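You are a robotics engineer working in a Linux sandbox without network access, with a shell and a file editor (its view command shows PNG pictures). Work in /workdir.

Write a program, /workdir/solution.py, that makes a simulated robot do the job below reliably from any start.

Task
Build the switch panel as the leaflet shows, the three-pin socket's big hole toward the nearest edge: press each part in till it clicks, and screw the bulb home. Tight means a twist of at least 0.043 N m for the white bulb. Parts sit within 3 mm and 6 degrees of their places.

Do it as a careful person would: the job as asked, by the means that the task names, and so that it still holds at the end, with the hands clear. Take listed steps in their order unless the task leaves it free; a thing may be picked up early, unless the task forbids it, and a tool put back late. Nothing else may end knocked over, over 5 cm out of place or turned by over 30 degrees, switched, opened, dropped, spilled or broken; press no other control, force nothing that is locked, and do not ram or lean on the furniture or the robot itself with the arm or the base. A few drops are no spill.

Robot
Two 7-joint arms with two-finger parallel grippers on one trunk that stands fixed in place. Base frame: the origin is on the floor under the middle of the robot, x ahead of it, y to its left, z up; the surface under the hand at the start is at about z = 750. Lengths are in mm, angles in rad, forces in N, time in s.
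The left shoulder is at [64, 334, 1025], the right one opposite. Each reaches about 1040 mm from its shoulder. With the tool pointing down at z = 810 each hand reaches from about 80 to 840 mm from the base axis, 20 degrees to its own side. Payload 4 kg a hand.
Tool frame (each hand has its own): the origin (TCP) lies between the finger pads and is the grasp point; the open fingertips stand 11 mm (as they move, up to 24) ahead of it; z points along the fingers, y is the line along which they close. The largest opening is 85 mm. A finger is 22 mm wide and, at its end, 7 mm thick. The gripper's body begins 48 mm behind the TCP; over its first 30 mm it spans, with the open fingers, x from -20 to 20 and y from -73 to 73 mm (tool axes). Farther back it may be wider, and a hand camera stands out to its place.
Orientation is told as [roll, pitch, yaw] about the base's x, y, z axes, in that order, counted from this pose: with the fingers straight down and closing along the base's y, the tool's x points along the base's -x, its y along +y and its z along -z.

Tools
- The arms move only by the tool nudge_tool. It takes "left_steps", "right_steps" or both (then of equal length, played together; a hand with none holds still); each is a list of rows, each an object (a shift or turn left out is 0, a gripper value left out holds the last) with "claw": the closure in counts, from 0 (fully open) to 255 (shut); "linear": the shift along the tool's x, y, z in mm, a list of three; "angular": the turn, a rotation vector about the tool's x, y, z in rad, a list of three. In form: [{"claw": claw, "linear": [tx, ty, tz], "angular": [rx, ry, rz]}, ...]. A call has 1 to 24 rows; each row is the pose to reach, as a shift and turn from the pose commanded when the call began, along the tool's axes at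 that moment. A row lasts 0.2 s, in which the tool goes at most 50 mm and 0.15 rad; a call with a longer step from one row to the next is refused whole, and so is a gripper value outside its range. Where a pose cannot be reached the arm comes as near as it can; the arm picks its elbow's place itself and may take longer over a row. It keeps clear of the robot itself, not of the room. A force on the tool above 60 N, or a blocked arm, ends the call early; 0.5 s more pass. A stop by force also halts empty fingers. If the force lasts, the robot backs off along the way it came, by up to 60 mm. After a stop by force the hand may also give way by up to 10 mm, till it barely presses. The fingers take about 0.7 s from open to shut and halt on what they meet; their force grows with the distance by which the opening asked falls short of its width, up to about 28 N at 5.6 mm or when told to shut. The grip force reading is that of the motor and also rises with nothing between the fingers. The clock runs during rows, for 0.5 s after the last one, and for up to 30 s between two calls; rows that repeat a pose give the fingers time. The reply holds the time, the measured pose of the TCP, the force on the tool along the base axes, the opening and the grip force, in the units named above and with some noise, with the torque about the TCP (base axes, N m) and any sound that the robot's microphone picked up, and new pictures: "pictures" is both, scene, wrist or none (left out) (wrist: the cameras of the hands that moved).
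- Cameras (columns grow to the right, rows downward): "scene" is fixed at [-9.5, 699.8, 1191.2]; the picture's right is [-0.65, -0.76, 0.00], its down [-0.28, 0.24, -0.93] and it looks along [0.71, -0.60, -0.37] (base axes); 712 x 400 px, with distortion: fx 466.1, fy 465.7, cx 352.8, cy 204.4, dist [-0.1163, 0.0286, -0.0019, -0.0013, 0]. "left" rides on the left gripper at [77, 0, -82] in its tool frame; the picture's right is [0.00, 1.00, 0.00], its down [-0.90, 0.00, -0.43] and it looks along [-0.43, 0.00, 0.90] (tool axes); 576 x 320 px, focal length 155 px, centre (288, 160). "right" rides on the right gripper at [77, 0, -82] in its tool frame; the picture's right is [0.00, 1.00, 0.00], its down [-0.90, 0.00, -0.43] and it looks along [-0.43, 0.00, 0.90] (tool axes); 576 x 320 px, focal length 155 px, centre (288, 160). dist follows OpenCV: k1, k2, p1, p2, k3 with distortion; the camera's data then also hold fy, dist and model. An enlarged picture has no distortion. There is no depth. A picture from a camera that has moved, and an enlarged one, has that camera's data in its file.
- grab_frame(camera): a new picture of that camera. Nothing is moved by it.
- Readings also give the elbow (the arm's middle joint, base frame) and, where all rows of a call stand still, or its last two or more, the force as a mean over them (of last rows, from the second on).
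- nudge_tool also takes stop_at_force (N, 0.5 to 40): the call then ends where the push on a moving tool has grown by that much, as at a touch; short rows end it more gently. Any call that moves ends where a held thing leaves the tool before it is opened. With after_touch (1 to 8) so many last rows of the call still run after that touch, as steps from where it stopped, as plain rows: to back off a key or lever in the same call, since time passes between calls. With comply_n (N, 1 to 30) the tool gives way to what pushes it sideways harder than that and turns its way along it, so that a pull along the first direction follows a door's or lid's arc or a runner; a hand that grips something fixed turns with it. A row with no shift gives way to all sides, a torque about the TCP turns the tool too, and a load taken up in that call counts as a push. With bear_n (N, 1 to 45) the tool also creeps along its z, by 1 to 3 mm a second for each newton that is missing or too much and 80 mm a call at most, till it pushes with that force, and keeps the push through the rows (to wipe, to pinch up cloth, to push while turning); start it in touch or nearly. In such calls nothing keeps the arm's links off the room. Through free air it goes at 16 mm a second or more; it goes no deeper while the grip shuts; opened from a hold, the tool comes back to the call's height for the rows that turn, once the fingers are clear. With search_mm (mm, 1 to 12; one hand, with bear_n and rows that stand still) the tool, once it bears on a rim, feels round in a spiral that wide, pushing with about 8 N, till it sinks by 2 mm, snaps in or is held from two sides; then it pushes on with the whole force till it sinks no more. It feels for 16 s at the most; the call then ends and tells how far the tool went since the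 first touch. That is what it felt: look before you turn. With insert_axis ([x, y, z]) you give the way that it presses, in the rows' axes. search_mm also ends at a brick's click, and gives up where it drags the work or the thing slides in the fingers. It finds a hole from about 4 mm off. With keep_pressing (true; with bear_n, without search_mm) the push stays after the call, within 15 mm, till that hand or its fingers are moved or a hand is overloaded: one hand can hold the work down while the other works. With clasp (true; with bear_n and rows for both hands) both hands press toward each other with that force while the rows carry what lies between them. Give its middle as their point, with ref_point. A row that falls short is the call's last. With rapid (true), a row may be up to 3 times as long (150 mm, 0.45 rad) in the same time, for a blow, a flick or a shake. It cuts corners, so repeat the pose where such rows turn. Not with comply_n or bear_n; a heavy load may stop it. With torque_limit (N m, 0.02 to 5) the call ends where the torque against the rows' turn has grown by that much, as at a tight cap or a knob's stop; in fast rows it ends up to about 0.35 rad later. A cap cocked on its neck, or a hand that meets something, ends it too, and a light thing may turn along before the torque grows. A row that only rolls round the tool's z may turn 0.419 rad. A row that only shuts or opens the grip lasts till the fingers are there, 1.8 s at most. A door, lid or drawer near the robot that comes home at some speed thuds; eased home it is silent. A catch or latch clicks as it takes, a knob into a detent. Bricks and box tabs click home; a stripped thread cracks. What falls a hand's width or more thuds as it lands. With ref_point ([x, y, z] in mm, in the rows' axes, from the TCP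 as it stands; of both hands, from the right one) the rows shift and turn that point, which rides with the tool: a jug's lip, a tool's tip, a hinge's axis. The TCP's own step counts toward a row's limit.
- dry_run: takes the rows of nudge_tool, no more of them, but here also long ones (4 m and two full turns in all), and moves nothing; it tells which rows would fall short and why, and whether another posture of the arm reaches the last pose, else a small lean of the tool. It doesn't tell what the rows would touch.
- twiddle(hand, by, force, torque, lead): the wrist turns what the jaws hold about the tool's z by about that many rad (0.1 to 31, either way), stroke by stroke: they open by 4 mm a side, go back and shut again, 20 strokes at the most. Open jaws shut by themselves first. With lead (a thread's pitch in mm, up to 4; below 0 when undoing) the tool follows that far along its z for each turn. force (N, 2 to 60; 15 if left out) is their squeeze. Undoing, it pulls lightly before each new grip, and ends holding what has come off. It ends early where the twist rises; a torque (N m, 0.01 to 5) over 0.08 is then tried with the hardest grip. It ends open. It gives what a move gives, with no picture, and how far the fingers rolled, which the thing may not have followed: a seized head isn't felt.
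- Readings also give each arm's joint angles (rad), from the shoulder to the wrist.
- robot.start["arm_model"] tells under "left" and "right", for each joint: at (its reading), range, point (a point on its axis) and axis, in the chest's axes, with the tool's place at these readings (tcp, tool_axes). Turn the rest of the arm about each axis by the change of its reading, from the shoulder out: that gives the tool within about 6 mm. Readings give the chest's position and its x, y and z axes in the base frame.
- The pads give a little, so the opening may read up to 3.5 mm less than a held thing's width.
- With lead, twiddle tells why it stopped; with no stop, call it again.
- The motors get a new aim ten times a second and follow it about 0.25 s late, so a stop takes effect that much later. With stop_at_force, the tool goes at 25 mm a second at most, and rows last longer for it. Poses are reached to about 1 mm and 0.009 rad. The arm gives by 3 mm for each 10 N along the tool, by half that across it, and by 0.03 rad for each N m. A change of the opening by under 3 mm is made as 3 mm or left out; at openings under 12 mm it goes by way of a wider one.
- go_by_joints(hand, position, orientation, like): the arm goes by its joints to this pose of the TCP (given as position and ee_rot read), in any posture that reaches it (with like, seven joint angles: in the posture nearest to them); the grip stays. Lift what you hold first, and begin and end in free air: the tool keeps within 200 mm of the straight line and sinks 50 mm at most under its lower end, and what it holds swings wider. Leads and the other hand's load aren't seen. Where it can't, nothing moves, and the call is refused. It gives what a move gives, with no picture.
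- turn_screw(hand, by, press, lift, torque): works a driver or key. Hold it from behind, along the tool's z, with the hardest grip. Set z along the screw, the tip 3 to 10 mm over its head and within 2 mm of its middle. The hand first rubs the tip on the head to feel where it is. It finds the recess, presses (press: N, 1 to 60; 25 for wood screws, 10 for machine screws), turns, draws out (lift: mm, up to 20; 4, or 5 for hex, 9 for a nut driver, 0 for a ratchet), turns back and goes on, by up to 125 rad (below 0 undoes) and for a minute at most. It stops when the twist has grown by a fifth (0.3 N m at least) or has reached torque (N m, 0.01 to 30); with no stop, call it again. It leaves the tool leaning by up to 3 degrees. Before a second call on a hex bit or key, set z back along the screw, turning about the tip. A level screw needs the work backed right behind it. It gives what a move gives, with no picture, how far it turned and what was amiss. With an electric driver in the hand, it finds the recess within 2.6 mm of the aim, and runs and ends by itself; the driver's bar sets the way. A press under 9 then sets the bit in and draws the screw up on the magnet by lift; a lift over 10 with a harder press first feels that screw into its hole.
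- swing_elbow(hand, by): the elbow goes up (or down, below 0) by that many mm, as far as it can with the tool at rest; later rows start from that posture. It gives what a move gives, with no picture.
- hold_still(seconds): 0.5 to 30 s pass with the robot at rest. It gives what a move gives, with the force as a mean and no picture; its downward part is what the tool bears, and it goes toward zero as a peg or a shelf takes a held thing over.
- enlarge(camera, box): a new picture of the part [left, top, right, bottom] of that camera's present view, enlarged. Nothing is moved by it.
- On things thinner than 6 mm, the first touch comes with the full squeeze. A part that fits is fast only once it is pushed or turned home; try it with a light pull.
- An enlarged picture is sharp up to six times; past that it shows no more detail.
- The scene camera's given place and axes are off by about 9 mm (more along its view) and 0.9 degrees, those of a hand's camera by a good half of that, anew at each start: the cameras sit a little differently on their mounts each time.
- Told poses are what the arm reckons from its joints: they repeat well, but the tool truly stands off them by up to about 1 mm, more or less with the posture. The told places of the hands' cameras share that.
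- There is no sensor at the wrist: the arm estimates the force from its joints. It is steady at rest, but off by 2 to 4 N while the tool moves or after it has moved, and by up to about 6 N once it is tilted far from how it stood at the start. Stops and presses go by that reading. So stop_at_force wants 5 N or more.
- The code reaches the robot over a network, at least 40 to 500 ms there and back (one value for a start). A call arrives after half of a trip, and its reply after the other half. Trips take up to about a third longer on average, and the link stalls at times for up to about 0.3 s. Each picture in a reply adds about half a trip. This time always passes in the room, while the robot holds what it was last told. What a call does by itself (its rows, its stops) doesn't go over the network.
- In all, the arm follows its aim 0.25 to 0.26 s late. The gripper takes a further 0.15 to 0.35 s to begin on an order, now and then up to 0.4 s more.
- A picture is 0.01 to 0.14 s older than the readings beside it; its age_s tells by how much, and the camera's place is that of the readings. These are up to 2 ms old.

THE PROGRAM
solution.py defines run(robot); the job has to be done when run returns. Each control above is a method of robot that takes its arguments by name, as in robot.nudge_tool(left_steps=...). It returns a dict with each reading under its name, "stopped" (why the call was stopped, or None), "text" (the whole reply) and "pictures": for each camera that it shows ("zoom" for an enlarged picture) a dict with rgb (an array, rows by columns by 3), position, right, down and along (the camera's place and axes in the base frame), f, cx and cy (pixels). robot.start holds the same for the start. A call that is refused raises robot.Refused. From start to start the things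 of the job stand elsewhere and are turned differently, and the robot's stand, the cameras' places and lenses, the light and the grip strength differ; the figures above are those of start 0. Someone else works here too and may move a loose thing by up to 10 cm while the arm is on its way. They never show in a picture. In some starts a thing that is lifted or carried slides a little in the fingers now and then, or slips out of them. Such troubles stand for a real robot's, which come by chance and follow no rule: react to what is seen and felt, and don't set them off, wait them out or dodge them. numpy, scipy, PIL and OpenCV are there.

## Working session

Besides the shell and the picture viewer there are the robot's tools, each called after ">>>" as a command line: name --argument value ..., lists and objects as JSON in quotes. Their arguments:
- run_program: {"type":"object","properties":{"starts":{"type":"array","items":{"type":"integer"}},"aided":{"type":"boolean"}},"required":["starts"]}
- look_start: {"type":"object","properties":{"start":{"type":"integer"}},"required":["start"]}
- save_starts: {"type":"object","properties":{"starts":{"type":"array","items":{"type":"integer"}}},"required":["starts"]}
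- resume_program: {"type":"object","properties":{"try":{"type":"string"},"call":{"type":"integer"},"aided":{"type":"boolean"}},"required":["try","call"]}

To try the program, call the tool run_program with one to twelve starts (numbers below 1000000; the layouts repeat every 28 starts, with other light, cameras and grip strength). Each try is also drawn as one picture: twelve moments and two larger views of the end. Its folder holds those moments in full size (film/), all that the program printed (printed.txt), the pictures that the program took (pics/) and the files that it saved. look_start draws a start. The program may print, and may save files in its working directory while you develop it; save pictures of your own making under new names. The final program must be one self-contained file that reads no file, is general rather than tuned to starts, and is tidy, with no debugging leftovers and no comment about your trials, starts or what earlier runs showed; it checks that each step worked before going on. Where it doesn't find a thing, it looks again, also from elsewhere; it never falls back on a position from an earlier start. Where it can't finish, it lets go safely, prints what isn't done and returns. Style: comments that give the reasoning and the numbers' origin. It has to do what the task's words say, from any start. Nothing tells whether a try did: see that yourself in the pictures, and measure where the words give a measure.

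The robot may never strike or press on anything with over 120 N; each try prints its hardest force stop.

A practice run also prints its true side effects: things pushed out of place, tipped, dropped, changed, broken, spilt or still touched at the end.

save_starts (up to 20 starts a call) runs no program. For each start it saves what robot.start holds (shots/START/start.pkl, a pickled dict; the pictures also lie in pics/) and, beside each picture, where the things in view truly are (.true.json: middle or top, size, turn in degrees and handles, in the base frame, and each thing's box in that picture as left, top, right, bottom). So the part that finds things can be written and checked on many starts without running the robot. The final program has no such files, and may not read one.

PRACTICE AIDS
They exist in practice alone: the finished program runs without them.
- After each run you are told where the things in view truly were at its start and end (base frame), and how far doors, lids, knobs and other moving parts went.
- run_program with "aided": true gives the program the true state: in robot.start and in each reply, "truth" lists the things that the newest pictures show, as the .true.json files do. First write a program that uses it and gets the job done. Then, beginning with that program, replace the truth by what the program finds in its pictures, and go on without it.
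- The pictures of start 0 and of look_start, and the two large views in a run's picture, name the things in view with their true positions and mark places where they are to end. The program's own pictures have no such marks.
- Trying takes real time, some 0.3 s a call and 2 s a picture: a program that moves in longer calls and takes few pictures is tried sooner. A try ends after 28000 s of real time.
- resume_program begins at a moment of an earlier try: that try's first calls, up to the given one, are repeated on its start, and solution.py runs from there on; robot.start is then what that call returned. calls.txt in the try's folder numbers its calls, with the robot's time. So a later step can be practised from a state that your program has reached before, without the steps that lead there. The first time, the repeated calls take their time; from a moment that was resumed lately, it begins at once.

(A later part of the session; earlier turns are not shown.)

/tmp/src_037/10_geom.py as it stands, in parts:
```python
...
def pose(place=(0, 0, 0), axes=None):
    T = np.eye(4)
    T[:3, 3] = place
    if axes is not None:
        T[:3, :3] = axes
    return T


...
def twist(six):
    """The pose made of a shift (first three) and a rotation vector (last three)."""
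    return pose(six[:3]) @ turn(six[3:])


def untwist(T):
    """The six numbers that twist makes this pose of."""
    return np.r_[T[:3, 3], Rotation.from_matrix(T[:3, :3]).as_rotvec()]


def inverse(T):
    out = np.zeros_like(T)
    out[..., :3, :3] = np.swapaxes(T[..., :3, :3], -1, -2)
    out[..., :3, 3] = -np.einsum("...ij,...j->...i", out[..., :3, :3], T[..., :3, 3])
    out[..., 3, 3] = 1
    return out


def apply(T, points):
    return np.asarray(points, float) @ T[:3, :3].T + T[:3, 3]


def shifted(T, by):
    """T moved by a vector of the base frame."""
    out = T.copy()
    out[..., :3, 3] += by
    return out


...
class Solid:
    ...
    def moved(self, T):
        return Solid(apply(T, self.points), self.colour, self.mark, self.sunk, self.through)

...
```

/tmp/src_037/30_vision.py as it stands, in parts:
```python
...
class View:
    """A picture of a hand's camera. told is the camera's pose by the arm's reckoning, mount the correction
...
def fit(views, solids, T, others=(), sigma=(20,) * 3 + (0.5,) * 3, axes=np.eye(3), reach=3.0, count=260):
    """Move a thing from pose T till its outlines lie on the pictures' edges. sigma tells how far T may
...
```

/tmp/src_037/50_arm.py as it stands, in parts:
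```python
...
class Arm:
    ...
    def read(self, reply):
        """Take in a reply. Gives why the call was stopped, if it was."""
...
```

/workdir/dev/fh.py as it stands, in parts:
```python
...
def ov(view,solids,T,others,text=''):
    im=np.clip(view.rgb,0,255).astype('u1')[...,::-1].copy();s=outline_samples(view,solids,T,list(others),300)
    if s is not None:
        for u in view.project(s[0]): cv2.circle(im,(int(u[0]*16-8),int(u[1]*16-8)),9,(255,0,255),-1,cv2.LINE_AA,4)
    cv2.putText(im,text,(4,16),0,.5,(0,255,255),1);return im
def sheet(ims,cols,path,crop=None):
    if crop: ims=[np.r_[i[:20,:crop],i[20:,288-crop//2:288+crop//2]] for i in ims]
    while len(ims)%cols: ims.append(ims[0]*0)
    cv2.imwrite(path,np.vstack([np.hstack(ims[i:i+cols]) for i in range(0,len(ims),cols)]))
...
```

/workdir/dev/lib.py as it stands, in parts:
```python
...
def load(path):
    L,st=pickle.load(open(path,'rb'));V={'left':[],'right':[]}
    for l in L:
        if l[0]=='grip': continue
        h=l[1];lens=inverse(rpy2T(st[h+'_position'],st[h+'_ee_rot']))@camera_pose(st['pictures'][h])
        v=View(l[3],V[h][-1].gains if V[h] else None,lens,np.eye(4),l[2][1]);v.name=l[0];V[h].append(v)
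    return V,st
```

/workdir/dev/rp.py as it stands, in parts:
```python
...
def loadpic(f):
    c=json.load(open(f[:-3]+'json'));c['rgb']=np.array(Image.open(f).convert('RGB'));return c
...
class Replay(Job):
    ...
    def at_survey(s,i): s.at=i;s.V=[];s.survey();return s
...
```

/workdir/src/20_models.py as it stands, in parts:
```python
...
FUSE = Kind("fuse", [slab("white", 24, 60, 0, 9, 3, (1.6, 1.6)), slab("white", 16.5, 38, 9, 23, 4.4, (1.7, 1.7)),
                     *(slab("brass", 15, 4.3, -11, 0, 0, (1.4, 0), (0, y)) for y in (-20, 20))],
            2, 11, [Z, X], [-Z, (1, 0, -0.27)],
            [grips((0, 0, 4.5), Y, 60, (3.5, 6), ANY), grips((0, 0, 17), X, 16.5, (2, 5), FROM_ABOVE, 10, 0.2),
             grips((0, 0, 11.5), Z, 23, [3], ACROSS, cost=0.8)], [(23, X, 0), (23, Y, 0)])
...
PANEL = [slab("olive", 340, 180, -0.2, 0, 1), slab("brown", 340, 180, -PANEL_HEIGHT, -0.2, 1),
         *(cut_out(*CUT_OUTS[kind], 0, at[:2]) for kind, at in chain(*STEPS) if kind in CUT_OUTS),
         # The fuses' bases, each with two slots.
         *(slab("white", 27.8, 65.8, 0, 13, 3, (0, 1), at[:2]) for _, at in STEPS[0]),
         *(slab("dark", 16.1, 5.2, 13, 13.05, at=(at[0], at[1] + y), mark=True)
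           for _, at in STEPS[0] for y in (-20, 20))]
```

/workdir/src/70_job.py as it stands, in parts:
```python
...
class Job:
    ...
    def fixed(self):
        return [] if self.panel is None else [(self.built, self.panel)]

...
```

View /workdir/view/m.png

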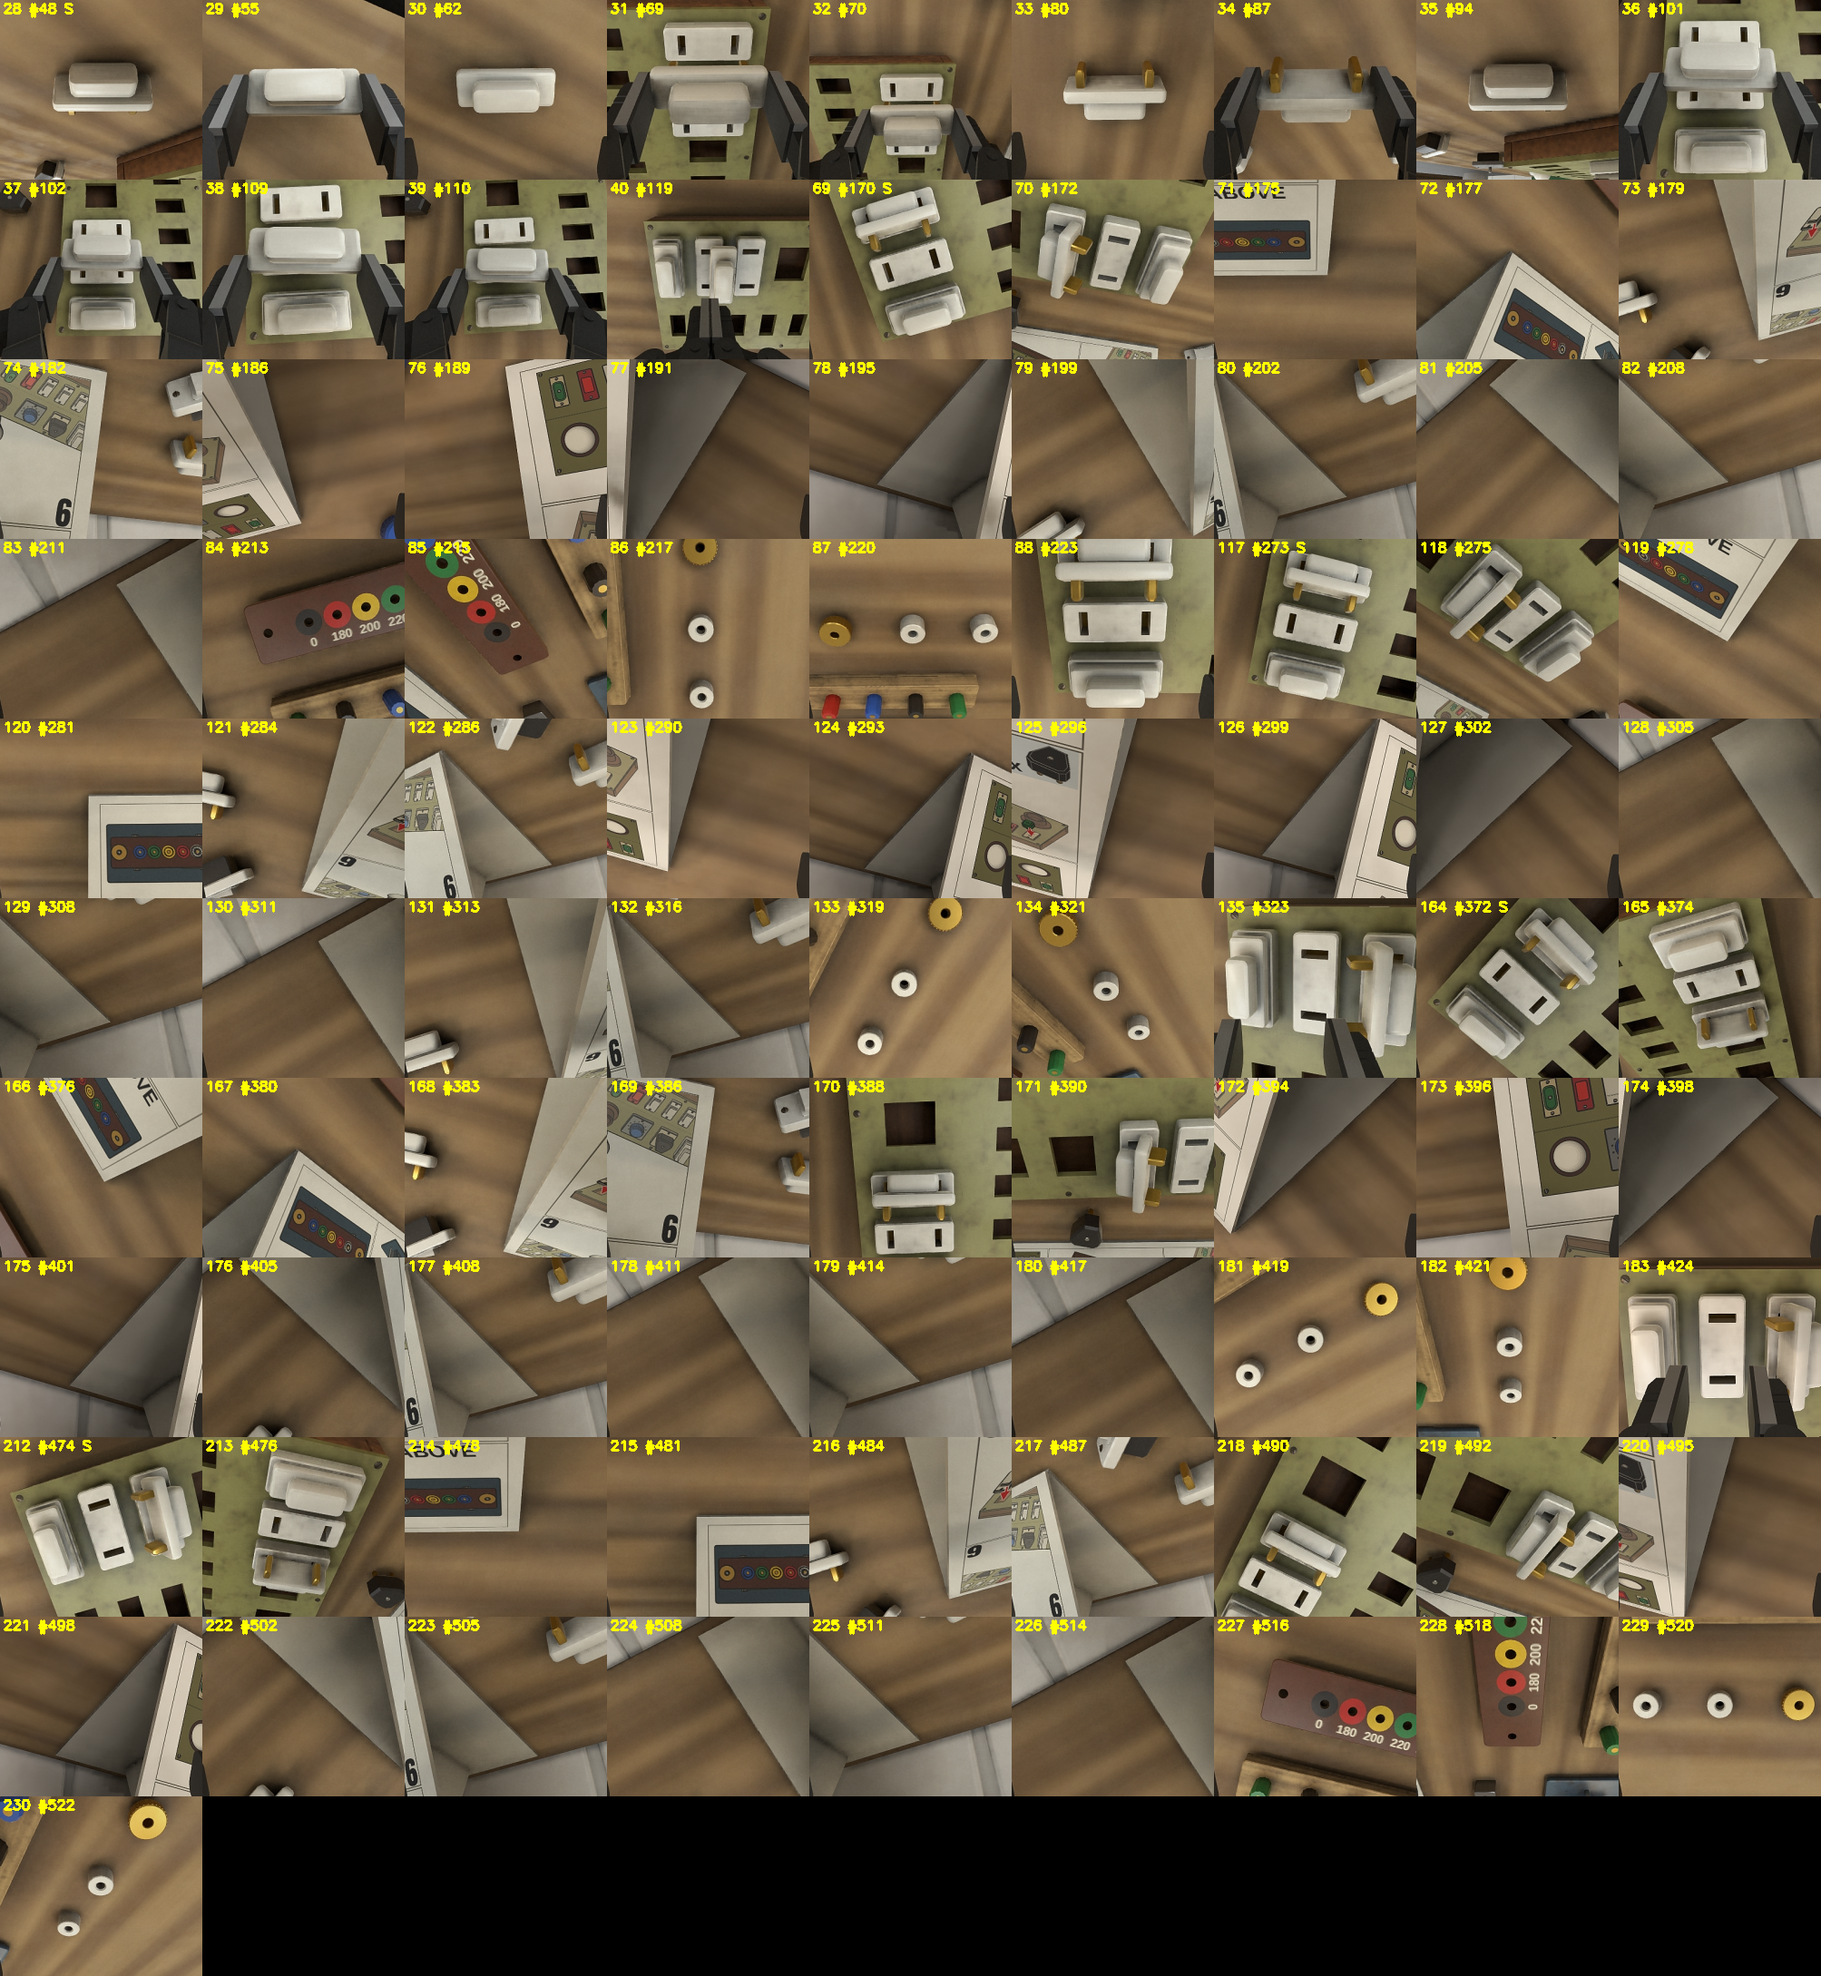

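```bash
cd /workdir; export OMP_NUM_THREADS=1 OPENBLAS_NUM_THREADS=1; sed -n 100,122p runs/039_start148/calls.txt | tr '\n' ';'; echo; cat > /tmp/q.py <<'E'
exec(open('/workdir/dev/rp.py').read())
import io,contextlib
with contextlib.redirect_stdout(io.StringIO()): j=Replay('039_start148').at_survey(0)
pickle.dump((j.panel,j.top,j.clutter,[(p.kind.name,p.pose) for p in j.loose],[(a.mount,a.gains) for a in j.arms]),open('/tmp/s148.pkl','wb'))
print(j.panel.round(2));print([(p.kind.name,p.pose[:3,3].round()) for p in j.loose if p.kind is FUSE])
F=j.files
for i in (31,32,36,37,38,39,40):
    c=loadpic(F[i]);print(i,np.round(c['position'],1),np.round(c['along'],3),round(c['f']))
ims=[cv2.imread(F[i]) for i in (36,37,38,39,40,69)];sheet(ims,3,'view/m.png')
E
python3 /tmp/q.py; cat src/30_vision*
```

```text
100 206.7 s nudge_tool;101 206.8 s enlarge;102 207.3 s enlarge;103 209.4 s nudge_tool;104 210.5 s nudge_tool;105 211.5 s nudge_tool;106 213.2 s nudge_tool;107 229.7 s nudge_tool;108 231.2 s nudge_tool;109 231.3 s enlarge;110 231.7 s enlarge;111 233.9 s nudge_tool;112 234.9 s nudge_tool;113 236.5 s nudge_tool;114 237.5 s nudge_tool;115 239.2 s nudge_tool;116 241.0 s nudge_tool;117 243.3 s swing_elbow;118 247.3 s nudge_tool;119 247.4 s enlarge;120 249.7 s nudge_tool;121 251.5 s nudge_tool;122 252.7 s nudge_tool;
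[[  0.03   1.    -0.   577.47]
 [ -1.     0.03  -0.   -48.57]
 [ -0.     0.     1.   792.  ]
 [  0.     0.     0.     1.  ]]
[('fuse', array([839., 272., 762.])), ('fuse', array([699., 218., 762.])), ('fuse', array([575., 230., 762.]))]
31 [612.2 176.4 953.1] [ 0.02 -0.43 -0.9 ] 384
32 [612.1 176.3 953.2] [ 0.02 -0.43 -0.9 ] 272
36 [618.4  61.5 979.2] [ 0.01 -0.25 -0.97] 383
37 [618.4  61.5 979.2] [ 0.   -0.25 -0.97] 276
38 [618.3  60.9 978.9] [-0.01 -0.18 -0.98] 383
39 [618.3  60.9 978.7] [-0.01 -0.18 -0.98] 280
40 [695.3  60.3 977.6] [-0.43 -0.02 -0.9 ] 310
# ----------------------------------------------------------------------------------------------
# Pictures: colours, and fitting a shape's outline to them
# ----------------------------------------------------------------------------------------------

def tones(rgb):
    """Log red/green, log blue/green and log green: shade and exposure change only the last.
    The 8 keeps the grain of black pixels from looking like colour."""
    v = np.log(np.asarray(rgb, np.float32) + 8)
    return np.stack([v[..., 0] - v[..., 1], v[..., 2] - v[..., 1], v[..., 1]], -1)


def colour_odds(rgb):
    """For balanced colours, the probability of each of COLOURS (last axis)."""
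    t = tones(rgb)
    flat = t.reshape(-1, 3)
    out = np.zeros((len(flat), len(COLOURS)), np.float32)
    for name, mean, spread in PALETTE:
        d = (flat - np.float32(mean)) / np.float32(spread)
        # Student's t rather than a Gaussian, for glints and for mixed pixels along edges.
        out[:, COLOURS.index(name)] += (1 + np.einsum("ij,ij->i", d, d) / 7) ** -5 / np.prod(spread)
    out += 1e-9
    return (out / out.sum(1, keepdims=True)).reshape(*t.shape[:-1], -1)


def exposure(rgb):
    """The factor that gives the wood and the olive in a picture their usual brightness: the cameras set
    their exposure anew for each picture."""
    off = tones(rgb[::5, ::5].reshape(-1, 1, 3)) - tones([WOOD, OLIVE])
    alike = np.hypot(off[..., 0] / 0.07, off[..., 1] / 0.13) < 1
    return np.exp(-np.median(off[..., 2][alike])) if alike.sum() > 200 else 1.0


def camera_pose(picture):
    axes = np.array([picture[k] for k in ("right", "down", "along")], float).T
    return pose(picture["position"], Rotation.from_matrix(axes).as_matrix())


def at_pixels(image, uv):
    at = np.clip(uv, 0, np.array(image.shape[1::-1]) - 1).astype(int)
    return image[at[..., 1], at[..., 0]]


class View:
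    """A picture of a hand's camera. told is the camera's pose by the arm's reckoning, mount the correction
    of it, and lens its told pose in the tool's frame. gains take out the camera's colour cast; if they are
    not known yet, the middle of the table gives them. Pixel (0, 0) has its middle at 0.5, 0.5."""

    def __init__(self, picture, gains, lens, mount, opening):
        self.told = camera_pose(picture)
        self.tool = self.told @ inverse(lens)
        self.f, self.centre = picture["f"], np.array([picture["cx"], picture["cy"]])
        self.size = np.array(picture["rgb"].shape[1::-1])
        self.fingers = [(gripper_solids(round(opening)), self.tool)]
        self._odds, self.known = None, None   # known is what expected gave for the things known
        self.remount(mount)
        if gains is None:
            table = ground_grid((600, 0), 90, 5.0, TABLE)[:, 45:-45]
            wood = at_pixels(picture["rgb"], self.project(table[self.shows(table)])) + 1.0
            gains = WOOD / np.median(wood / wood[:, 1:2], axis=0) / WOOD[1]
        self.gains, self._rgb = gains, picture["rgb"]
        self._balance = np.float32(gains * exposure(picture["rgb"] * gains))

    @property
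    def rgb(self):
        return self._rgb * self._balance

    def remount(self, mount):
        self.camera = self.told @ mount
        self.eye, self._hidden = self.camera[:3, 3], None

    def project(self, points):
        c = (points - self.eye) @ self.camera[:3, :3]
        return self.centre + self.f * c[..., :2] / np.maximum(c[..., 2:], 1e-3)

    def rays(self, uv):
        local = np.concatenate([(uv - self.centre) / self.f, np.ones_like(uv[..., :1])], -1)
        return unit(local) @ self.camera[:3, :3].T

    def on_level(self, uv, z):
        """Where the rays through some pixels meet a level."""
        rays = self.rays(np.asarray(uv, float))
        return self.eye + rays * (z - self.eye[2]) / np.minimum(rays[..., 2:], -1e-3)

    def inside(self, uv, margin=1.0):
        return np.all((uv > margin) & (uv < self.size - margin), axis=-1)

    def pixel(self, point):
        """The size in mm of a pixel at this point."""
        return max((point - self.eye) @ self.camera[:3, 2], 1.0) / self.f

    def odds(self):
        """The colours' odds at each pixel, in per cent: a survey keeps many views, and bytes take little memory."""
        if self._odds is None:
            self._odds = (100 * colour_odds(cv2.GaussianBlur(self.rgb, (0, 0), 0.7)) + 0.5).astype(np.uint8)
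        return self._odds

    def expected(self, things):
        """The numbers of the colours that some things would show in this picture, and -1 elsewhere."""
        canvas = np.full(self.size[::-1], -1, np.int8)
        for solids, T in things:
            paint(canvas, [solid for solid in solids if solid.sunk or not solid.mark], T, self.eye,
                  lambda points: self.project(points) - 0.5, lambda solid: COLOURS.index(solid.colour))
        return canvas

    def hidden(self):
        """Where the hand is in the way."""
        if self._hidden is None:
            self._hidden = self.expected(self.fingers) >= 0
        return self._hidden

    def shows(self, points):
        """Whether some points are in the picture, and not behind the hand."""
        uv = self.project(points)
        return self.inside(uv) & ~at_pixels(self.hidden(), uv)

    def odds_at(self, points):
        """The colours' odds at some points, and whether the picture shows these."""
        return at_pixels(self.odds(), self.project(points)) / np.float32(100), self.shows(points)

    def colours(self, uv):
        """Colours at a two-dimensional array of pixel positions."""
        at = (uv - 0.5).astype(np.float32)
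        return self._balance * cv2.remap(self._rgb.astype(np.float32), at[..., 0], at[..., 1], cv2.INTER_LINEAR,
                                         borderMode=cv2.BORDER_REPLICATE)


def outline_samples(view, solids, T, others, count=260):
    """Points along the visible outlines of a thing at pose T where two colours meet: the points, the
    outward normals in the picture, and the colours inside and outside (-1: unknown)."""
    eye = apply(inverse(T), view.eye)
    lines = [solid.outline(eye) for solid in solids]
    owner = np.repeat(np.arange(len(solids)), [len(line) for line in lines])
    ends = apply(T, np.concatenate(lines))
    ahead = (ends - view.eye) @ view.camera[:3, 2]
    ends, owner = ends[ahead.min(1) > 15], owner[ahead.min(1) > 15]
    flat = view.project(ends)
    length = np.linalg.norm(flat[:, 1] - flat[:, 0], axis=1)
    # Lines that run far out of the picture would use up all the samples.
    shown = np.mean([view.inside(flat[:, 0] * s + flat[:, 1] * (1 - s)) for s in (0.1, 0.3, 0.5, 0.7, 0.9)], axis=0)
    length = np.where(shown > 0, np.minimum(length, 3000), 0)
    total = np.cumsum(length)
    if not len(total) or total[-1] < 10:
        return None
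    spacing = max(2.0, length @ shown / count)
    along = np.arange(spacing / 2, total[-1], spacing)
    line = np.searchsorted(total, along)
    share = ((total[line] - along) / length[line])[:, None]
    points, owner = ends[line, 0] * share + ends[line, 1] * (1 - share), owner[line]
    uv = view.project(points)
    normal = unit(flat[line, 1] - flat[line, 0])[:, ::-1] * (1, -1)
    middles = view.project(apply(T, [solid.centre for solid in solids]))
    normal *= np.sign(np.sum(normal * (uv - middles[owner]), axis=1))[:, None]
    keep = view.inside(uv, 3)
    points, owner, uv, normal = points[keep], owner[keep], uv[keep], normal[keep]
    # What lies just inside and just outside each point tells whether it is hidden or has no contrast.
    scene = [(solids, T)] + list(others) + view.fingers
    depth, body, colour = (a.reshape(3, -1) for a in cast(
        scene, view.eye, view.rays(np.concatenate([uv - 0.7 * normal, uv + 0.7 * normal, uv + 2.5 * normal]))))
    own = np.array([COLOURS.index(solid.colour) for solid in solids])[owner]
    distance = np.linalg.norm(points - view.eye, axis=1)
    # Against its own colour an edge shows by its shading, if what is behind it is farther back.
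    shaded = (depth[1:] > distance + 4) & (own != COLOURS.index("dark"))
    keep = (body[0] == 0) & (colour[0] == own) & np.all((colour[1:] != own) | shaded, axis=0)
    keep &= np.all((body[1:] <= 0) | (depth[1:] > distance - 1), axis=0)
    keep &= depth[0] > distance - 12
    if keep.sum() < 4:
        return None
    return points[keep], normal[keep], own[keep], colour[1][keep]


def find_edges(view, uv, normal, inner, outer, reach):
    """Along each normal, within reach pixels, the step from the inner colour to the outer one:
    its offset and how sure it is (0 to 1)."""
    step = max(1.0, reach / 8)
    n, side = int(np.ceil(reach / step)), 3
    offsets = np.arange(-n - side, n + side + 1) * step
    line = uv[:, None] + normal[:, None] * offsets[:, None]
    across = (normal[:, ::-1] * (1, -1))[:, None]
    rgb = sum(view.colours(line + k * across) for k in (-1, 0, 1)) / 3
    odds = colour_odds(rgb)
    rows = np.arange(len(uv))
    like_inner = np.einsum("ijk,ik->ij", odds, ALIKE[inner])
    middle = np.arange(side, side + 2 * n + 1)
    before = np.maximum(like_inner[:, middle - 2], like_inner[:, middle - 3])
    after = np.minimum(like_inner[:, middle + 2], like_inner[:, middle + 3])
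    amiss = np.abs(after - np.where(outer < 0, 0, ALIKE[inner, outer])[:, None])
    slope = np.linalg.norm(rgb[:, 2:] - rgb[:, :-2], axis=2)
    slope = np.pad(slope, ((0, 0), (1, 1)))
    # A step of 25 grey levels, well over the grain, counts half.
    strength = slope[:, middle] / (slope[:, middle] + 25)
    sure = strength * (0.05 + 0.95 * before) * (1 - 0.9 * amiss)
    peak = (slope[:, middle] >= slope[:, middle - 1]) & (slope[:, middle] >= slope[:, middle + 1])
    best = np.argmax(sure * peak * (1 - 0.4 * (offsets[middle] / (n * step)) ** 2), axis=1)
    a, b, c = (slope[rows, middle[best] + k] for k in (-1, 0, 1))   # a parabola through these has its top between them
    fraction = np.clip(0.5 * (c - a) / np.maximum(2 * b - a - c, 1e-6), -0.5, 0.5)
    return offsets[middle[best]] + step * fraction, (sure * peak)[rows, best]


def edge_equations(view, solids, T, others, reach, count=260):
    """The linear equations that the picture sets for a twist of the thing in base axes about its
    origin: rows (px per mm and per rad), offsets (px) and weights."""
    samples = outline_samples(view, solids, T, others, count)
    if samples is None:
        return np.zeros((0, 6)), np.zeros(0), np.zeros(0)
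    points, normal, inner, outer = samples
    uv = view.project(points)
    offset, sure = find_edges(view, uv, normal, inner, outer, reach)
    depth = (points - view.eye) @ view.camera[:3, 2]
    push = np.c_[normal * view.f, -np.sum(normal * (uv - view.centre), axis=1)] / depth[:, None] @ view.camera[:3, :3].T
    keep = (inner != outer) | (sure > 0.12)   # shading may or may not be there
    return np.c_[push, np.cross(points - T[:3, 3], push)][keep], offset[keep], sure[keep]


def robust_solve(rows, offset, sure, stiffness, pull, scale):
    """Least squares with a prior (stiffness, pulling to pull) that gives stray edges ever less weight."""
    step = np.zeros(rows.shape[1])
    for width in (4 * scale, 2 * scale, scale, scale):
        w = sure / (1 + ((offset - rows @ step) / width) ** 2) / max(width, 1.0) ** 2
        step = np.linalg.solve((rows.T * w) @ rows + stiffness, (rows.T * w) @ offset + stiffness @ pull)
    return step


def fit(views, solids, T, others=(), sigma=(20,) * 3 + (0.5,) * 3, axes=np.eye(3), reach=3.0, count=260):
    """Move a thing from pose T till its outlines lie on the pictures' edges. sigma tells how far T may
    be off (mm and rad, along axes), and reach (mm) how far to look at first. Gives the pose and the
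    share of the outline that was found."""
    start = T
    frame = np.kron(np.eye(2), axes)
    # Neighbouring samples share their errors, so the prior counts as if there were a tenth as many.
    stiffness = 10 * frame @ np.diag(np.array(sigma, float) ** -2) @ frame.T
    first = max(reach / np.mean([view.pixel(T[:3, 3]) for view in views]), 3.0)
    # The search narrows down to 3 pixels, about the width of a blurred edge.
    for pixels in [*np.geomspace(first, 3.0, 2 + int(1.5 * np.log2(first / 3))), 3.0]:
        rows, offset, sure = (np.concatenate(a) for a in zip(*(
            edge_equations(view, solids, T, others, pixels, count) for view in views)))
        if len(rows) < 12:
            return T, 0.0
        back = np.r_[start[:3, 3] - T[:3, 3], Rotation.from_matrix(start[:3, :3] @ T[:3, :3].T).as_rotvec()]
        step = robust_solve(rows, offset, sure, stiffness, back, max(0.6, pixels / 6))
        T = pose(T[:3, 3] + step[:3], turn(step[3:])[:3, :3] @ T[:3, :3])
    return T, float(np.mean((np.abs(offset - rows @ step) < 1.5) & (sure > 0.12)))
```

View /workdir/view/m.png

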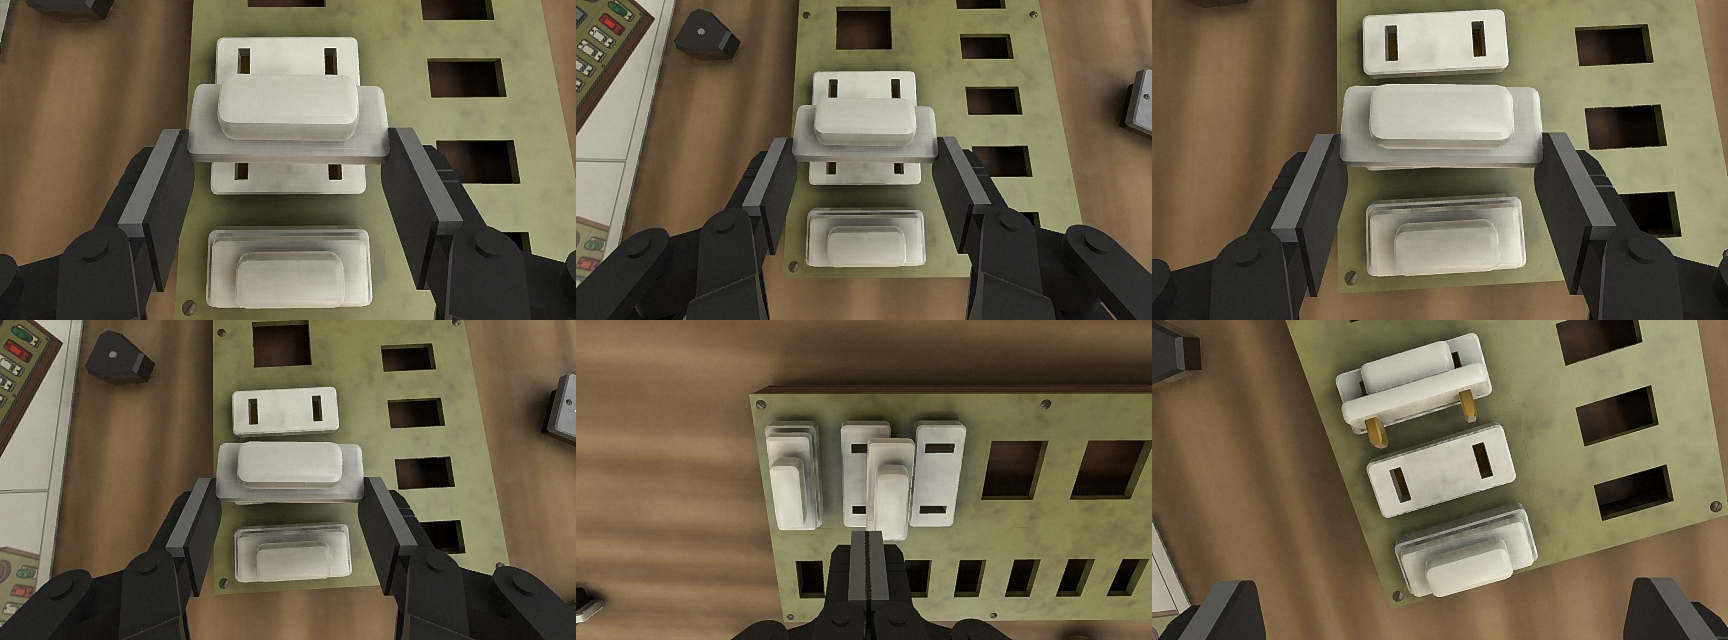

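```bash
cd /workdir; export OMP_NUM_THREADS=1 OPENBLAS_NUM_THREADS=1; cat > /tmp/q.py <<'E'
exec(open('/workdir/dev/rp.py').read())
j=Replay('039_start148');j.panel,j.top,j.clutter,L,A=pickle.load(open('/tmp/s148.pkl','rb'))
for a,(m,g) in zip(j.arms,A): a.mount,a.gains=m,g
j.built=PANEL+[s.moved(pose((-146,42,13))) for s in FUSE.solids]
arm=j.arms[0];F=j.files
def V(i,o=60): return View(loadpic(F[i]),arm.gains,arm.lens,arm.mount,o)
ims=[]
v=V(36);T0=shifted(j.panel@pose((-104,42,13)),46*Z);held0=inverse(v.tool)@T0
print('nominal',held0.round(2))
for i in (36,38):
    v=V(i);axes=v.tool[:3,:3];out=[]
    T,q=fit([v],FUSE.solids,v.tool@held0,j.fixed(),(1,1,1,.015,.015,.015),axes,2);print(i,'tight %.2f'%q,untwist(inverse(v.tool)@T@inverse(held0)))
    for x,z,a in [(0, 0, 0), (0, 5, 0), (5, 0, 0), (-5, 0, 0), (0, -5, 0), (0, 0, 0.25), (0, 0, -0.25),(10,0,0),(5,5,0),(10,5,0),(5,10,0),(0,0,.5),(0,0,-.5)]:
        T,q=fit([v],FUSE.solids,v.tool@twist((x,0,z,0,a,0))@held0,j.fixed(),(2.5,1,2.5,.02,.1,.02),axes,4);H=inverse(v.tool)@T
        print('  ',(x,z,a),'%.2f'%q,(apply(H,4.5*Z)-apply(held0,4.5*Z)).round(1),untwist(H@inverse(held0))[3:]);out.append((q,T))
    ims+=[ov(v,FUSE.solids,out[0][1],j.fixed(),'first'),ov(v,FUSE.solids,max(out,key=lambda o:o[0])[1],j.fixed(),'best')]
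v=V(35,76);ims.append(cv2.imread(F[35]));ims.append(cv2.imread(F[34]))
sheet(ims,3,'view/m.png')
E
python3 /tmp/q.py
```

```text
nominal [[ 0.76  0.    0.64 -2.34]
 [ 0.   -1.    0.    1.39]
 [ 0.64 -0.   -0.76 20.15]
 [ 0.    0.    0.    1.  ]]
36 tight 0.27 [-0.2  -0.03 -0.25 -0.    0.    0.  ]
   (0, 0, 0) 0.46 [ 1.  -0.1  0.9] [-0.   0.1  0. ]
   (0, 5, 0) 0.53 [-1.8 -0.1  3.8] [-0.    0.05  0.  ]
   (5, 0, 0) 0.45 [ 6.1 -0.2  0.3] [ 0.   -0.02  0.  ]
   (-5, 0, 0) 0.42 [-4.4 -0.2  0.1] [-0.    0.06  0.  ]
   (0, -5, 0) 0.33 [ 2.  -0.3 -4.5] [-0.   -0.03  0.  ]
   (0, 0, 0.25) 0.40 [ 4.  -0.1 -1.2] [-0.    0.25  0.  ]
   (0, 0, -0.25) 0.11 [-4.2  0.  -0.5] [ 0.   -0.25  0.  ]
   (10, 0, 0) 0.64 [12.   0.2  1.3] [-0.01 -0.09  0.  ]
   (5, 5, 0) 0.67 [ 6.5 -0.8  7.5] [-0.01  0.1   0.01]
   (10, 5, 0) 0.55 [10.  -0.4  4.1] [-0.01 -0.12 -0.  ]
   (5, 10, 0) 0.73 [ 5.2 -1.   9.4] [-0.01 -0.05  0.01]
   (0, 0, 0.5) 0.50 [ 8.   0.  -1.5] [-0.    0.47  0.  ]
   (0, 0, -0.5) 0.54 [-8.9 -0.2 -3. ] [-0.  -0.5 -0. ]
38 tight 0.51 [-0.89  0.09 -0.61 -0.    0.01  0.  ]
   (0, 0, 0) 0.43 [-1.  -0.  -0.7] [ 0.   0.1 -0. ]
   (0, 5, 0) 0.49 [-1.8  0.   3. ] [ 0.    0.02 -0.  ]
   (5, 0, 0) 0.24 [ 6.1 -0.5 -0.1] [ 0.   -0.01 -0.  ]
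   (-5, 0, 0) 0.45 [-5.9 -0.1 -0.9] [-0.   -0.13  0.  ]
   (0, -5, 0) 0.60 [-0.6 -0.3 -5.4] [-0.   -0.03  0.  ]
   (0, 0, 0.25) 0.41 [ 3.1 -0.4 -2.2] [-0.    0.29  0.  ]
   (0, 0, -0.25) 0.54 [-5.9 -0.1 -1.5] [-0.   -0.17  0.  ]
   (10, 0, 0) 0.68 [11.4 -0.2  1.8] [-0.   -0.04 -0.  ]
   (5, 5, 0) 0.90 [ 8.2 -1.5  6.1] [-0.01 -0.09  0.01]
   (10, 5, 0) 0.91 [ 8.5 -1.6  5.8] [-0.01 -0.09  0.  ]
   (5, 10, 0) 0.67 [ 6.6 -0.8  8.8] [-0.01 -0.1   0.  ]
   (0, 0, 0.5) 0.40 [ 7.3  0.2 -2.7] [-0.    0.51  0.  ]
   (0, 0, -0.5) 0.41 [-9.3 -0.1 -1.9] [-0.  -0.4  0. ]
```

View /workdir/view/m.png

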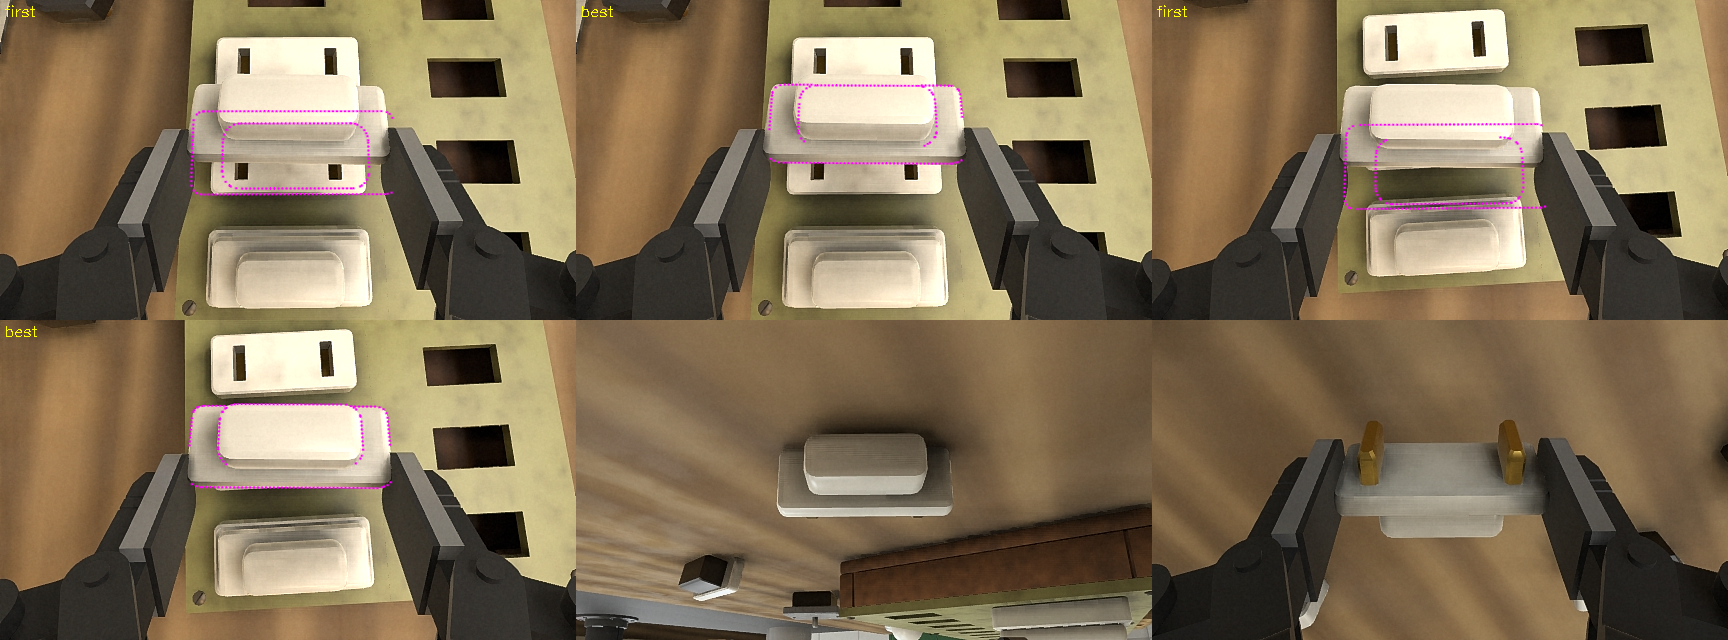

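```bash
cd /workdir && cmp solution.py /tmp/sol_039.py && echo same && wc -l src/* solution.py && ls dev && ls | head -60
```

```text
same
   188 src/10_geom.py
   231 src/20_models.py
    39 src/25_colours.py
   241 src/30_vision.py
   295 src/35_find.py
    78 src/40_kin.py
   118 src/45_room.py
   162 src/50_arm.py
   191 src/60_plan.py
   447 src/70_job.py
  1990 solution.py
  3980 total
alld.sh
base.py
d1.py
d2.py
d3.py
dbg.py
e1.py
e2.py
e3.py
e4.py
e5.py
e6.py
e7.py
e8.py
ed.py
ends.py
fh.py
found0.pkl
found1.pkl
found10.pkl
found11.pkl
found12.pkl
found13.pkl
found14.pkl
found15.pkl
found16.pkl
found17.pkl
found18.pkl
found19.pkl
found2.pkl
found20.pkl
found21.pkl
found22.pkl
found23.pkl
found24.pkl
found25.pkl
found26.pkl
found27.pkl
found3.pkl
found4.pkl
found5.pkl
found6.pkl
found7.pkl
found8.pkl
found9.pkl
g1.py
g19.pkl
gp.py
gq.py
gq2.py
h1.py
hm.py
ins.py
k.py
kin_old.py
lg.sh
lib.py
log19.pkl
log19b.pkl
m1.py
m2.py
m3.py
m4.py
meas.py
mem.py
mk.sh
mont.py
mount19.pkl
p1.py
p2.py
pal0.py
pan.py
pm.py
r1.py
rect.py
res.sh
rg.py
rg2.py
rg3.py
rg4.py
rg5.py
rg6.py
room0.pkl
room1.pkl
room10.pkl
room11.pkl
room12.pkl
room13.pkl
room14.pkl
room15.pkl
room16.pkl
room17.pkl
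room18.pkl
room19.pkl
room2.pkl
room20.pkl
room21.pkl
room22.pkl
room23.pkl
room24.pkl
room25.pkl
room26.pkl
room27.pkl
room3.pkl
room4.pkl
room5.pkl
room6.pkl
room7.pkl
room8.pkl
room9.pkl
rough.py
rp.py
seq.py
sh2.py
show.py
sm.sh
st.py
summ.py
summ.txt
summ2.py
tb.py
train.py
why.py
x1.py
x2.py
x3.py
xb.py
dev
pics
runs
shots
solution.py
src
start0
view
```

```bash
cd /workdir && grep -n "def \|^class " src/70_job.py && sed -n "$(grep -n 'def see_held' src/70_job.py | cut -d: -f1),+90p" src/70_job.py
```

```text
7:class Job:
10:    def __init__(self, robot):
18:    def fixed(self):
21:    def things(self, without=None):
24:    def heights(self, without=None):
27:    def clicks(self):
30:    def park(self, but=None):
35:    def go(self, arm, goal, closure=None):
42:    def survey(self):
69:    def locate_panel(self, views):
71:        def refit(T):
79:    def circle(self, middle):
89:    def closer(self, place):
99:    def see_part(self, arm, part):
118:    def see_from(self, part, leans):
125:    def align(self, part):
141:    def see_held(self, arm, kind, held):
155:    def see_panel(self, arm, seat, others):
172:    def see_seated(self, arm, part, seat):
185:    def check_held(self, move):
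191:    def take(self, move, slack):
213:    def drag(self, part, arm, tool, shift):
227:    def set_down(self, move, held, slack):
245:    def sink(self, move, tool):
250:        def height():
253:        def astray():
280:    def insert(self, move, held, seat):
304:    def press(self, part, seat, clicks):
321:    def fasten(self, part, seat, clicks):
329:    def screw(self, bulb, seat):
356:    def candidates(self):
365:    def next_move(self, parts):
375:    def fetch(self):
399:    def fit_next(self):
418:    def clear_hands(self):
429:def run(robot):
    def see_held(self, arm, kind, held):
        """The pose of a part in the tool's frame, and how well it fits. Mostly it sits as it was taken. But it
        may have slid along the pads or turned between them: such a pose counts if it fits clearly better."""
        view, axes = arm.look(apply(arm.pose @ held, kind.middle), 95), arm.pose[:3, :3]
        T, quality = fit([view], kind.solids, arm.pose @ held, self.fixed(), (1, 1, 1, 0.015, 0.015, 0.015), axes, 2)
        for x, z, a in [(0, 0, 0), (0, 5, 0), (5, 0, 0), (-5, 0, 0), (0, -5, 0), (0, 0, 0.25), (0, 0, -0.25)]:
            other, better = fit([view], kind.solids, arm.pose @ twist((x, 0, z, 0, a, 0)) @ held, self.fixed(),
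                                (2.5, 1, 2.5, 0.02, 0.1, 0.02), axes, 4)
            if better > quality + 0.12:
                T, quality = other, better
            if quality > 0.6:
                break
        return (inverse(arm.pose) @ T, quality) if quality > 0.25 else (held, 0.0)

    def see_panel(self, arm, seat, others):
        """A seat's pose as this camera sees it from here. What error the camera has is then the same for
        the seat and for the part in the hand. The panel is light and creeps as it is worked on."""
        view, T, quality = arm.look((self.panel @ seat)[:3, 3], 190), self.panel, 0.0
        # If it is farther off than the search reaches, the wrong edges give a middling fit. So the search widens.
        for off in (4, 8, 16):
            sigma = (0.75 * off, 0.75 * off, 1.5, 0.006, 0.006, 0.004 * off)
            other, better = fit([view], self.built, self.panel, others, sigma, reach=off, count=500)
            if better > quality + 0.04:
                T, quality = other, better
            if quality > 0.8:
                break
        if quality < 0.4:
            raise Trouble("the panel isn't where it was seen")
        self.panel = flat_panel(T)
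        return T @ seat

    def see_seated(self, arm, part, seat):
        """How high over its seat a part stands."""
        kind = part.kind
        goal = self.see_panel(arm, seat, [(kind.solids, part.pose)])
        view = arm.look(apply(goal, kind.middle), 100)
        T, quality = fit([view], kind.solids, shifted(goal, (part.pose - goal)[2, 3] * Z), self.fixed(),
                         (0.5, 0.5, 4, 0.05, 0.05, 0.01), reach=5)
        if quality < 0.4:
            raise Trouble(f"the {kind.name} isn't in its place")
        return (T - goal)[2, 3]

    # ---- Handling ----------------------------------------------------------------------------

    def check_held(self, move):
        """The pads give by up to 3.5 mm; an askew grip's width is only roughly known."""
        less, more = (12, 8) if move.grip.askew else (4.5, 3)
        if not -less < move.arm.opening - move.grip.width < more:
            raise Trouble(f"the {move.part.kind.name} isn't in the fingers")

    def take(self, move, slack):
        """Take a part up. Gives its pose in the tool's frame."""
        arm, part, grip = move.arm, move.part, move.grip
        self.go(arm, shifted(part.pose @ grip.pose, HOVER * Z), claw(grip.width + slack))
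        self.see_part(arm, part)
        tool = part.pose @ grip.pose
        arm.tried += [tool, move.goal @ grip.pose]
        arm.line(shifted(tool, 28 * unit(Z - tool[2, 1] * tool[:3, 1])), 20)   # the last of the way is along the pads
        # The force reading is off by up to 4 N in motion, so about twice that is the least that tells of a touch.
        if arm.line(tool, 5, stop_at_force=9) and arm.pose[2, 3] > tool[2, 3] + 2.5:
            raise Trouble(f"the fingers met something over the {part.kind.name}")
        arm.grip(SHUT)
        self.check_held(move)
        held = inverse(arm.pose) @ part.pose
        held[1, 3] -= apply(held, grip.centre)[1]   # the fingers bring it to their middle
        arm.load, arm.source = apply(held, part.kind.points), arm.pose
        self.loose.remove(part)
        if arm.rise(30, stop_at_force=20):
            raise Trouble(f"the {part.kind.name} doesn't come up")
        self.check_held(move)
        return held

    def drag(self, part, arm, tool, shift):
        """Draw a part along the table. The fingertips are sent 2 mm past their touch on its top, so the arm's give
        presses them on with some 6 N, and they don't drop if they slide off."""
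        arm.tried.append(tool)
        self.go(arm, shifted(tool, 25 * Z), SHUT)
        if arm.line(shifted(tool, 8 * Z), 5, stop_at_force=9):
            raise Trouble(f"the fingers met something over the {part.kind.name}")
        if not arm.line(shifted(tool, -7 * Z), 2, stop_at_force=6):
            raise Trouble(f"the {part.kind.name} isn't under the fingertips")
        arm.rise(-2)
        arm.line(shifted(arm.pose, shift), 4, stop_at_force=20)
        part.move_to(shifted(part.pose, (arm.pose - tool)[:3, 3] * (1, 1, 0)), 3.0)
        arm.rise(HOVER)

    def set_down(self, move, held, slack):
        """Lay a held part on the table, down to a touch, and let go."""
        arm, part = move.arm, move.part
        self.go(arm, shifted(move.goal @ inverse(held), 35 * Z))
        arm.source = move.goal @ inverse(held)
```

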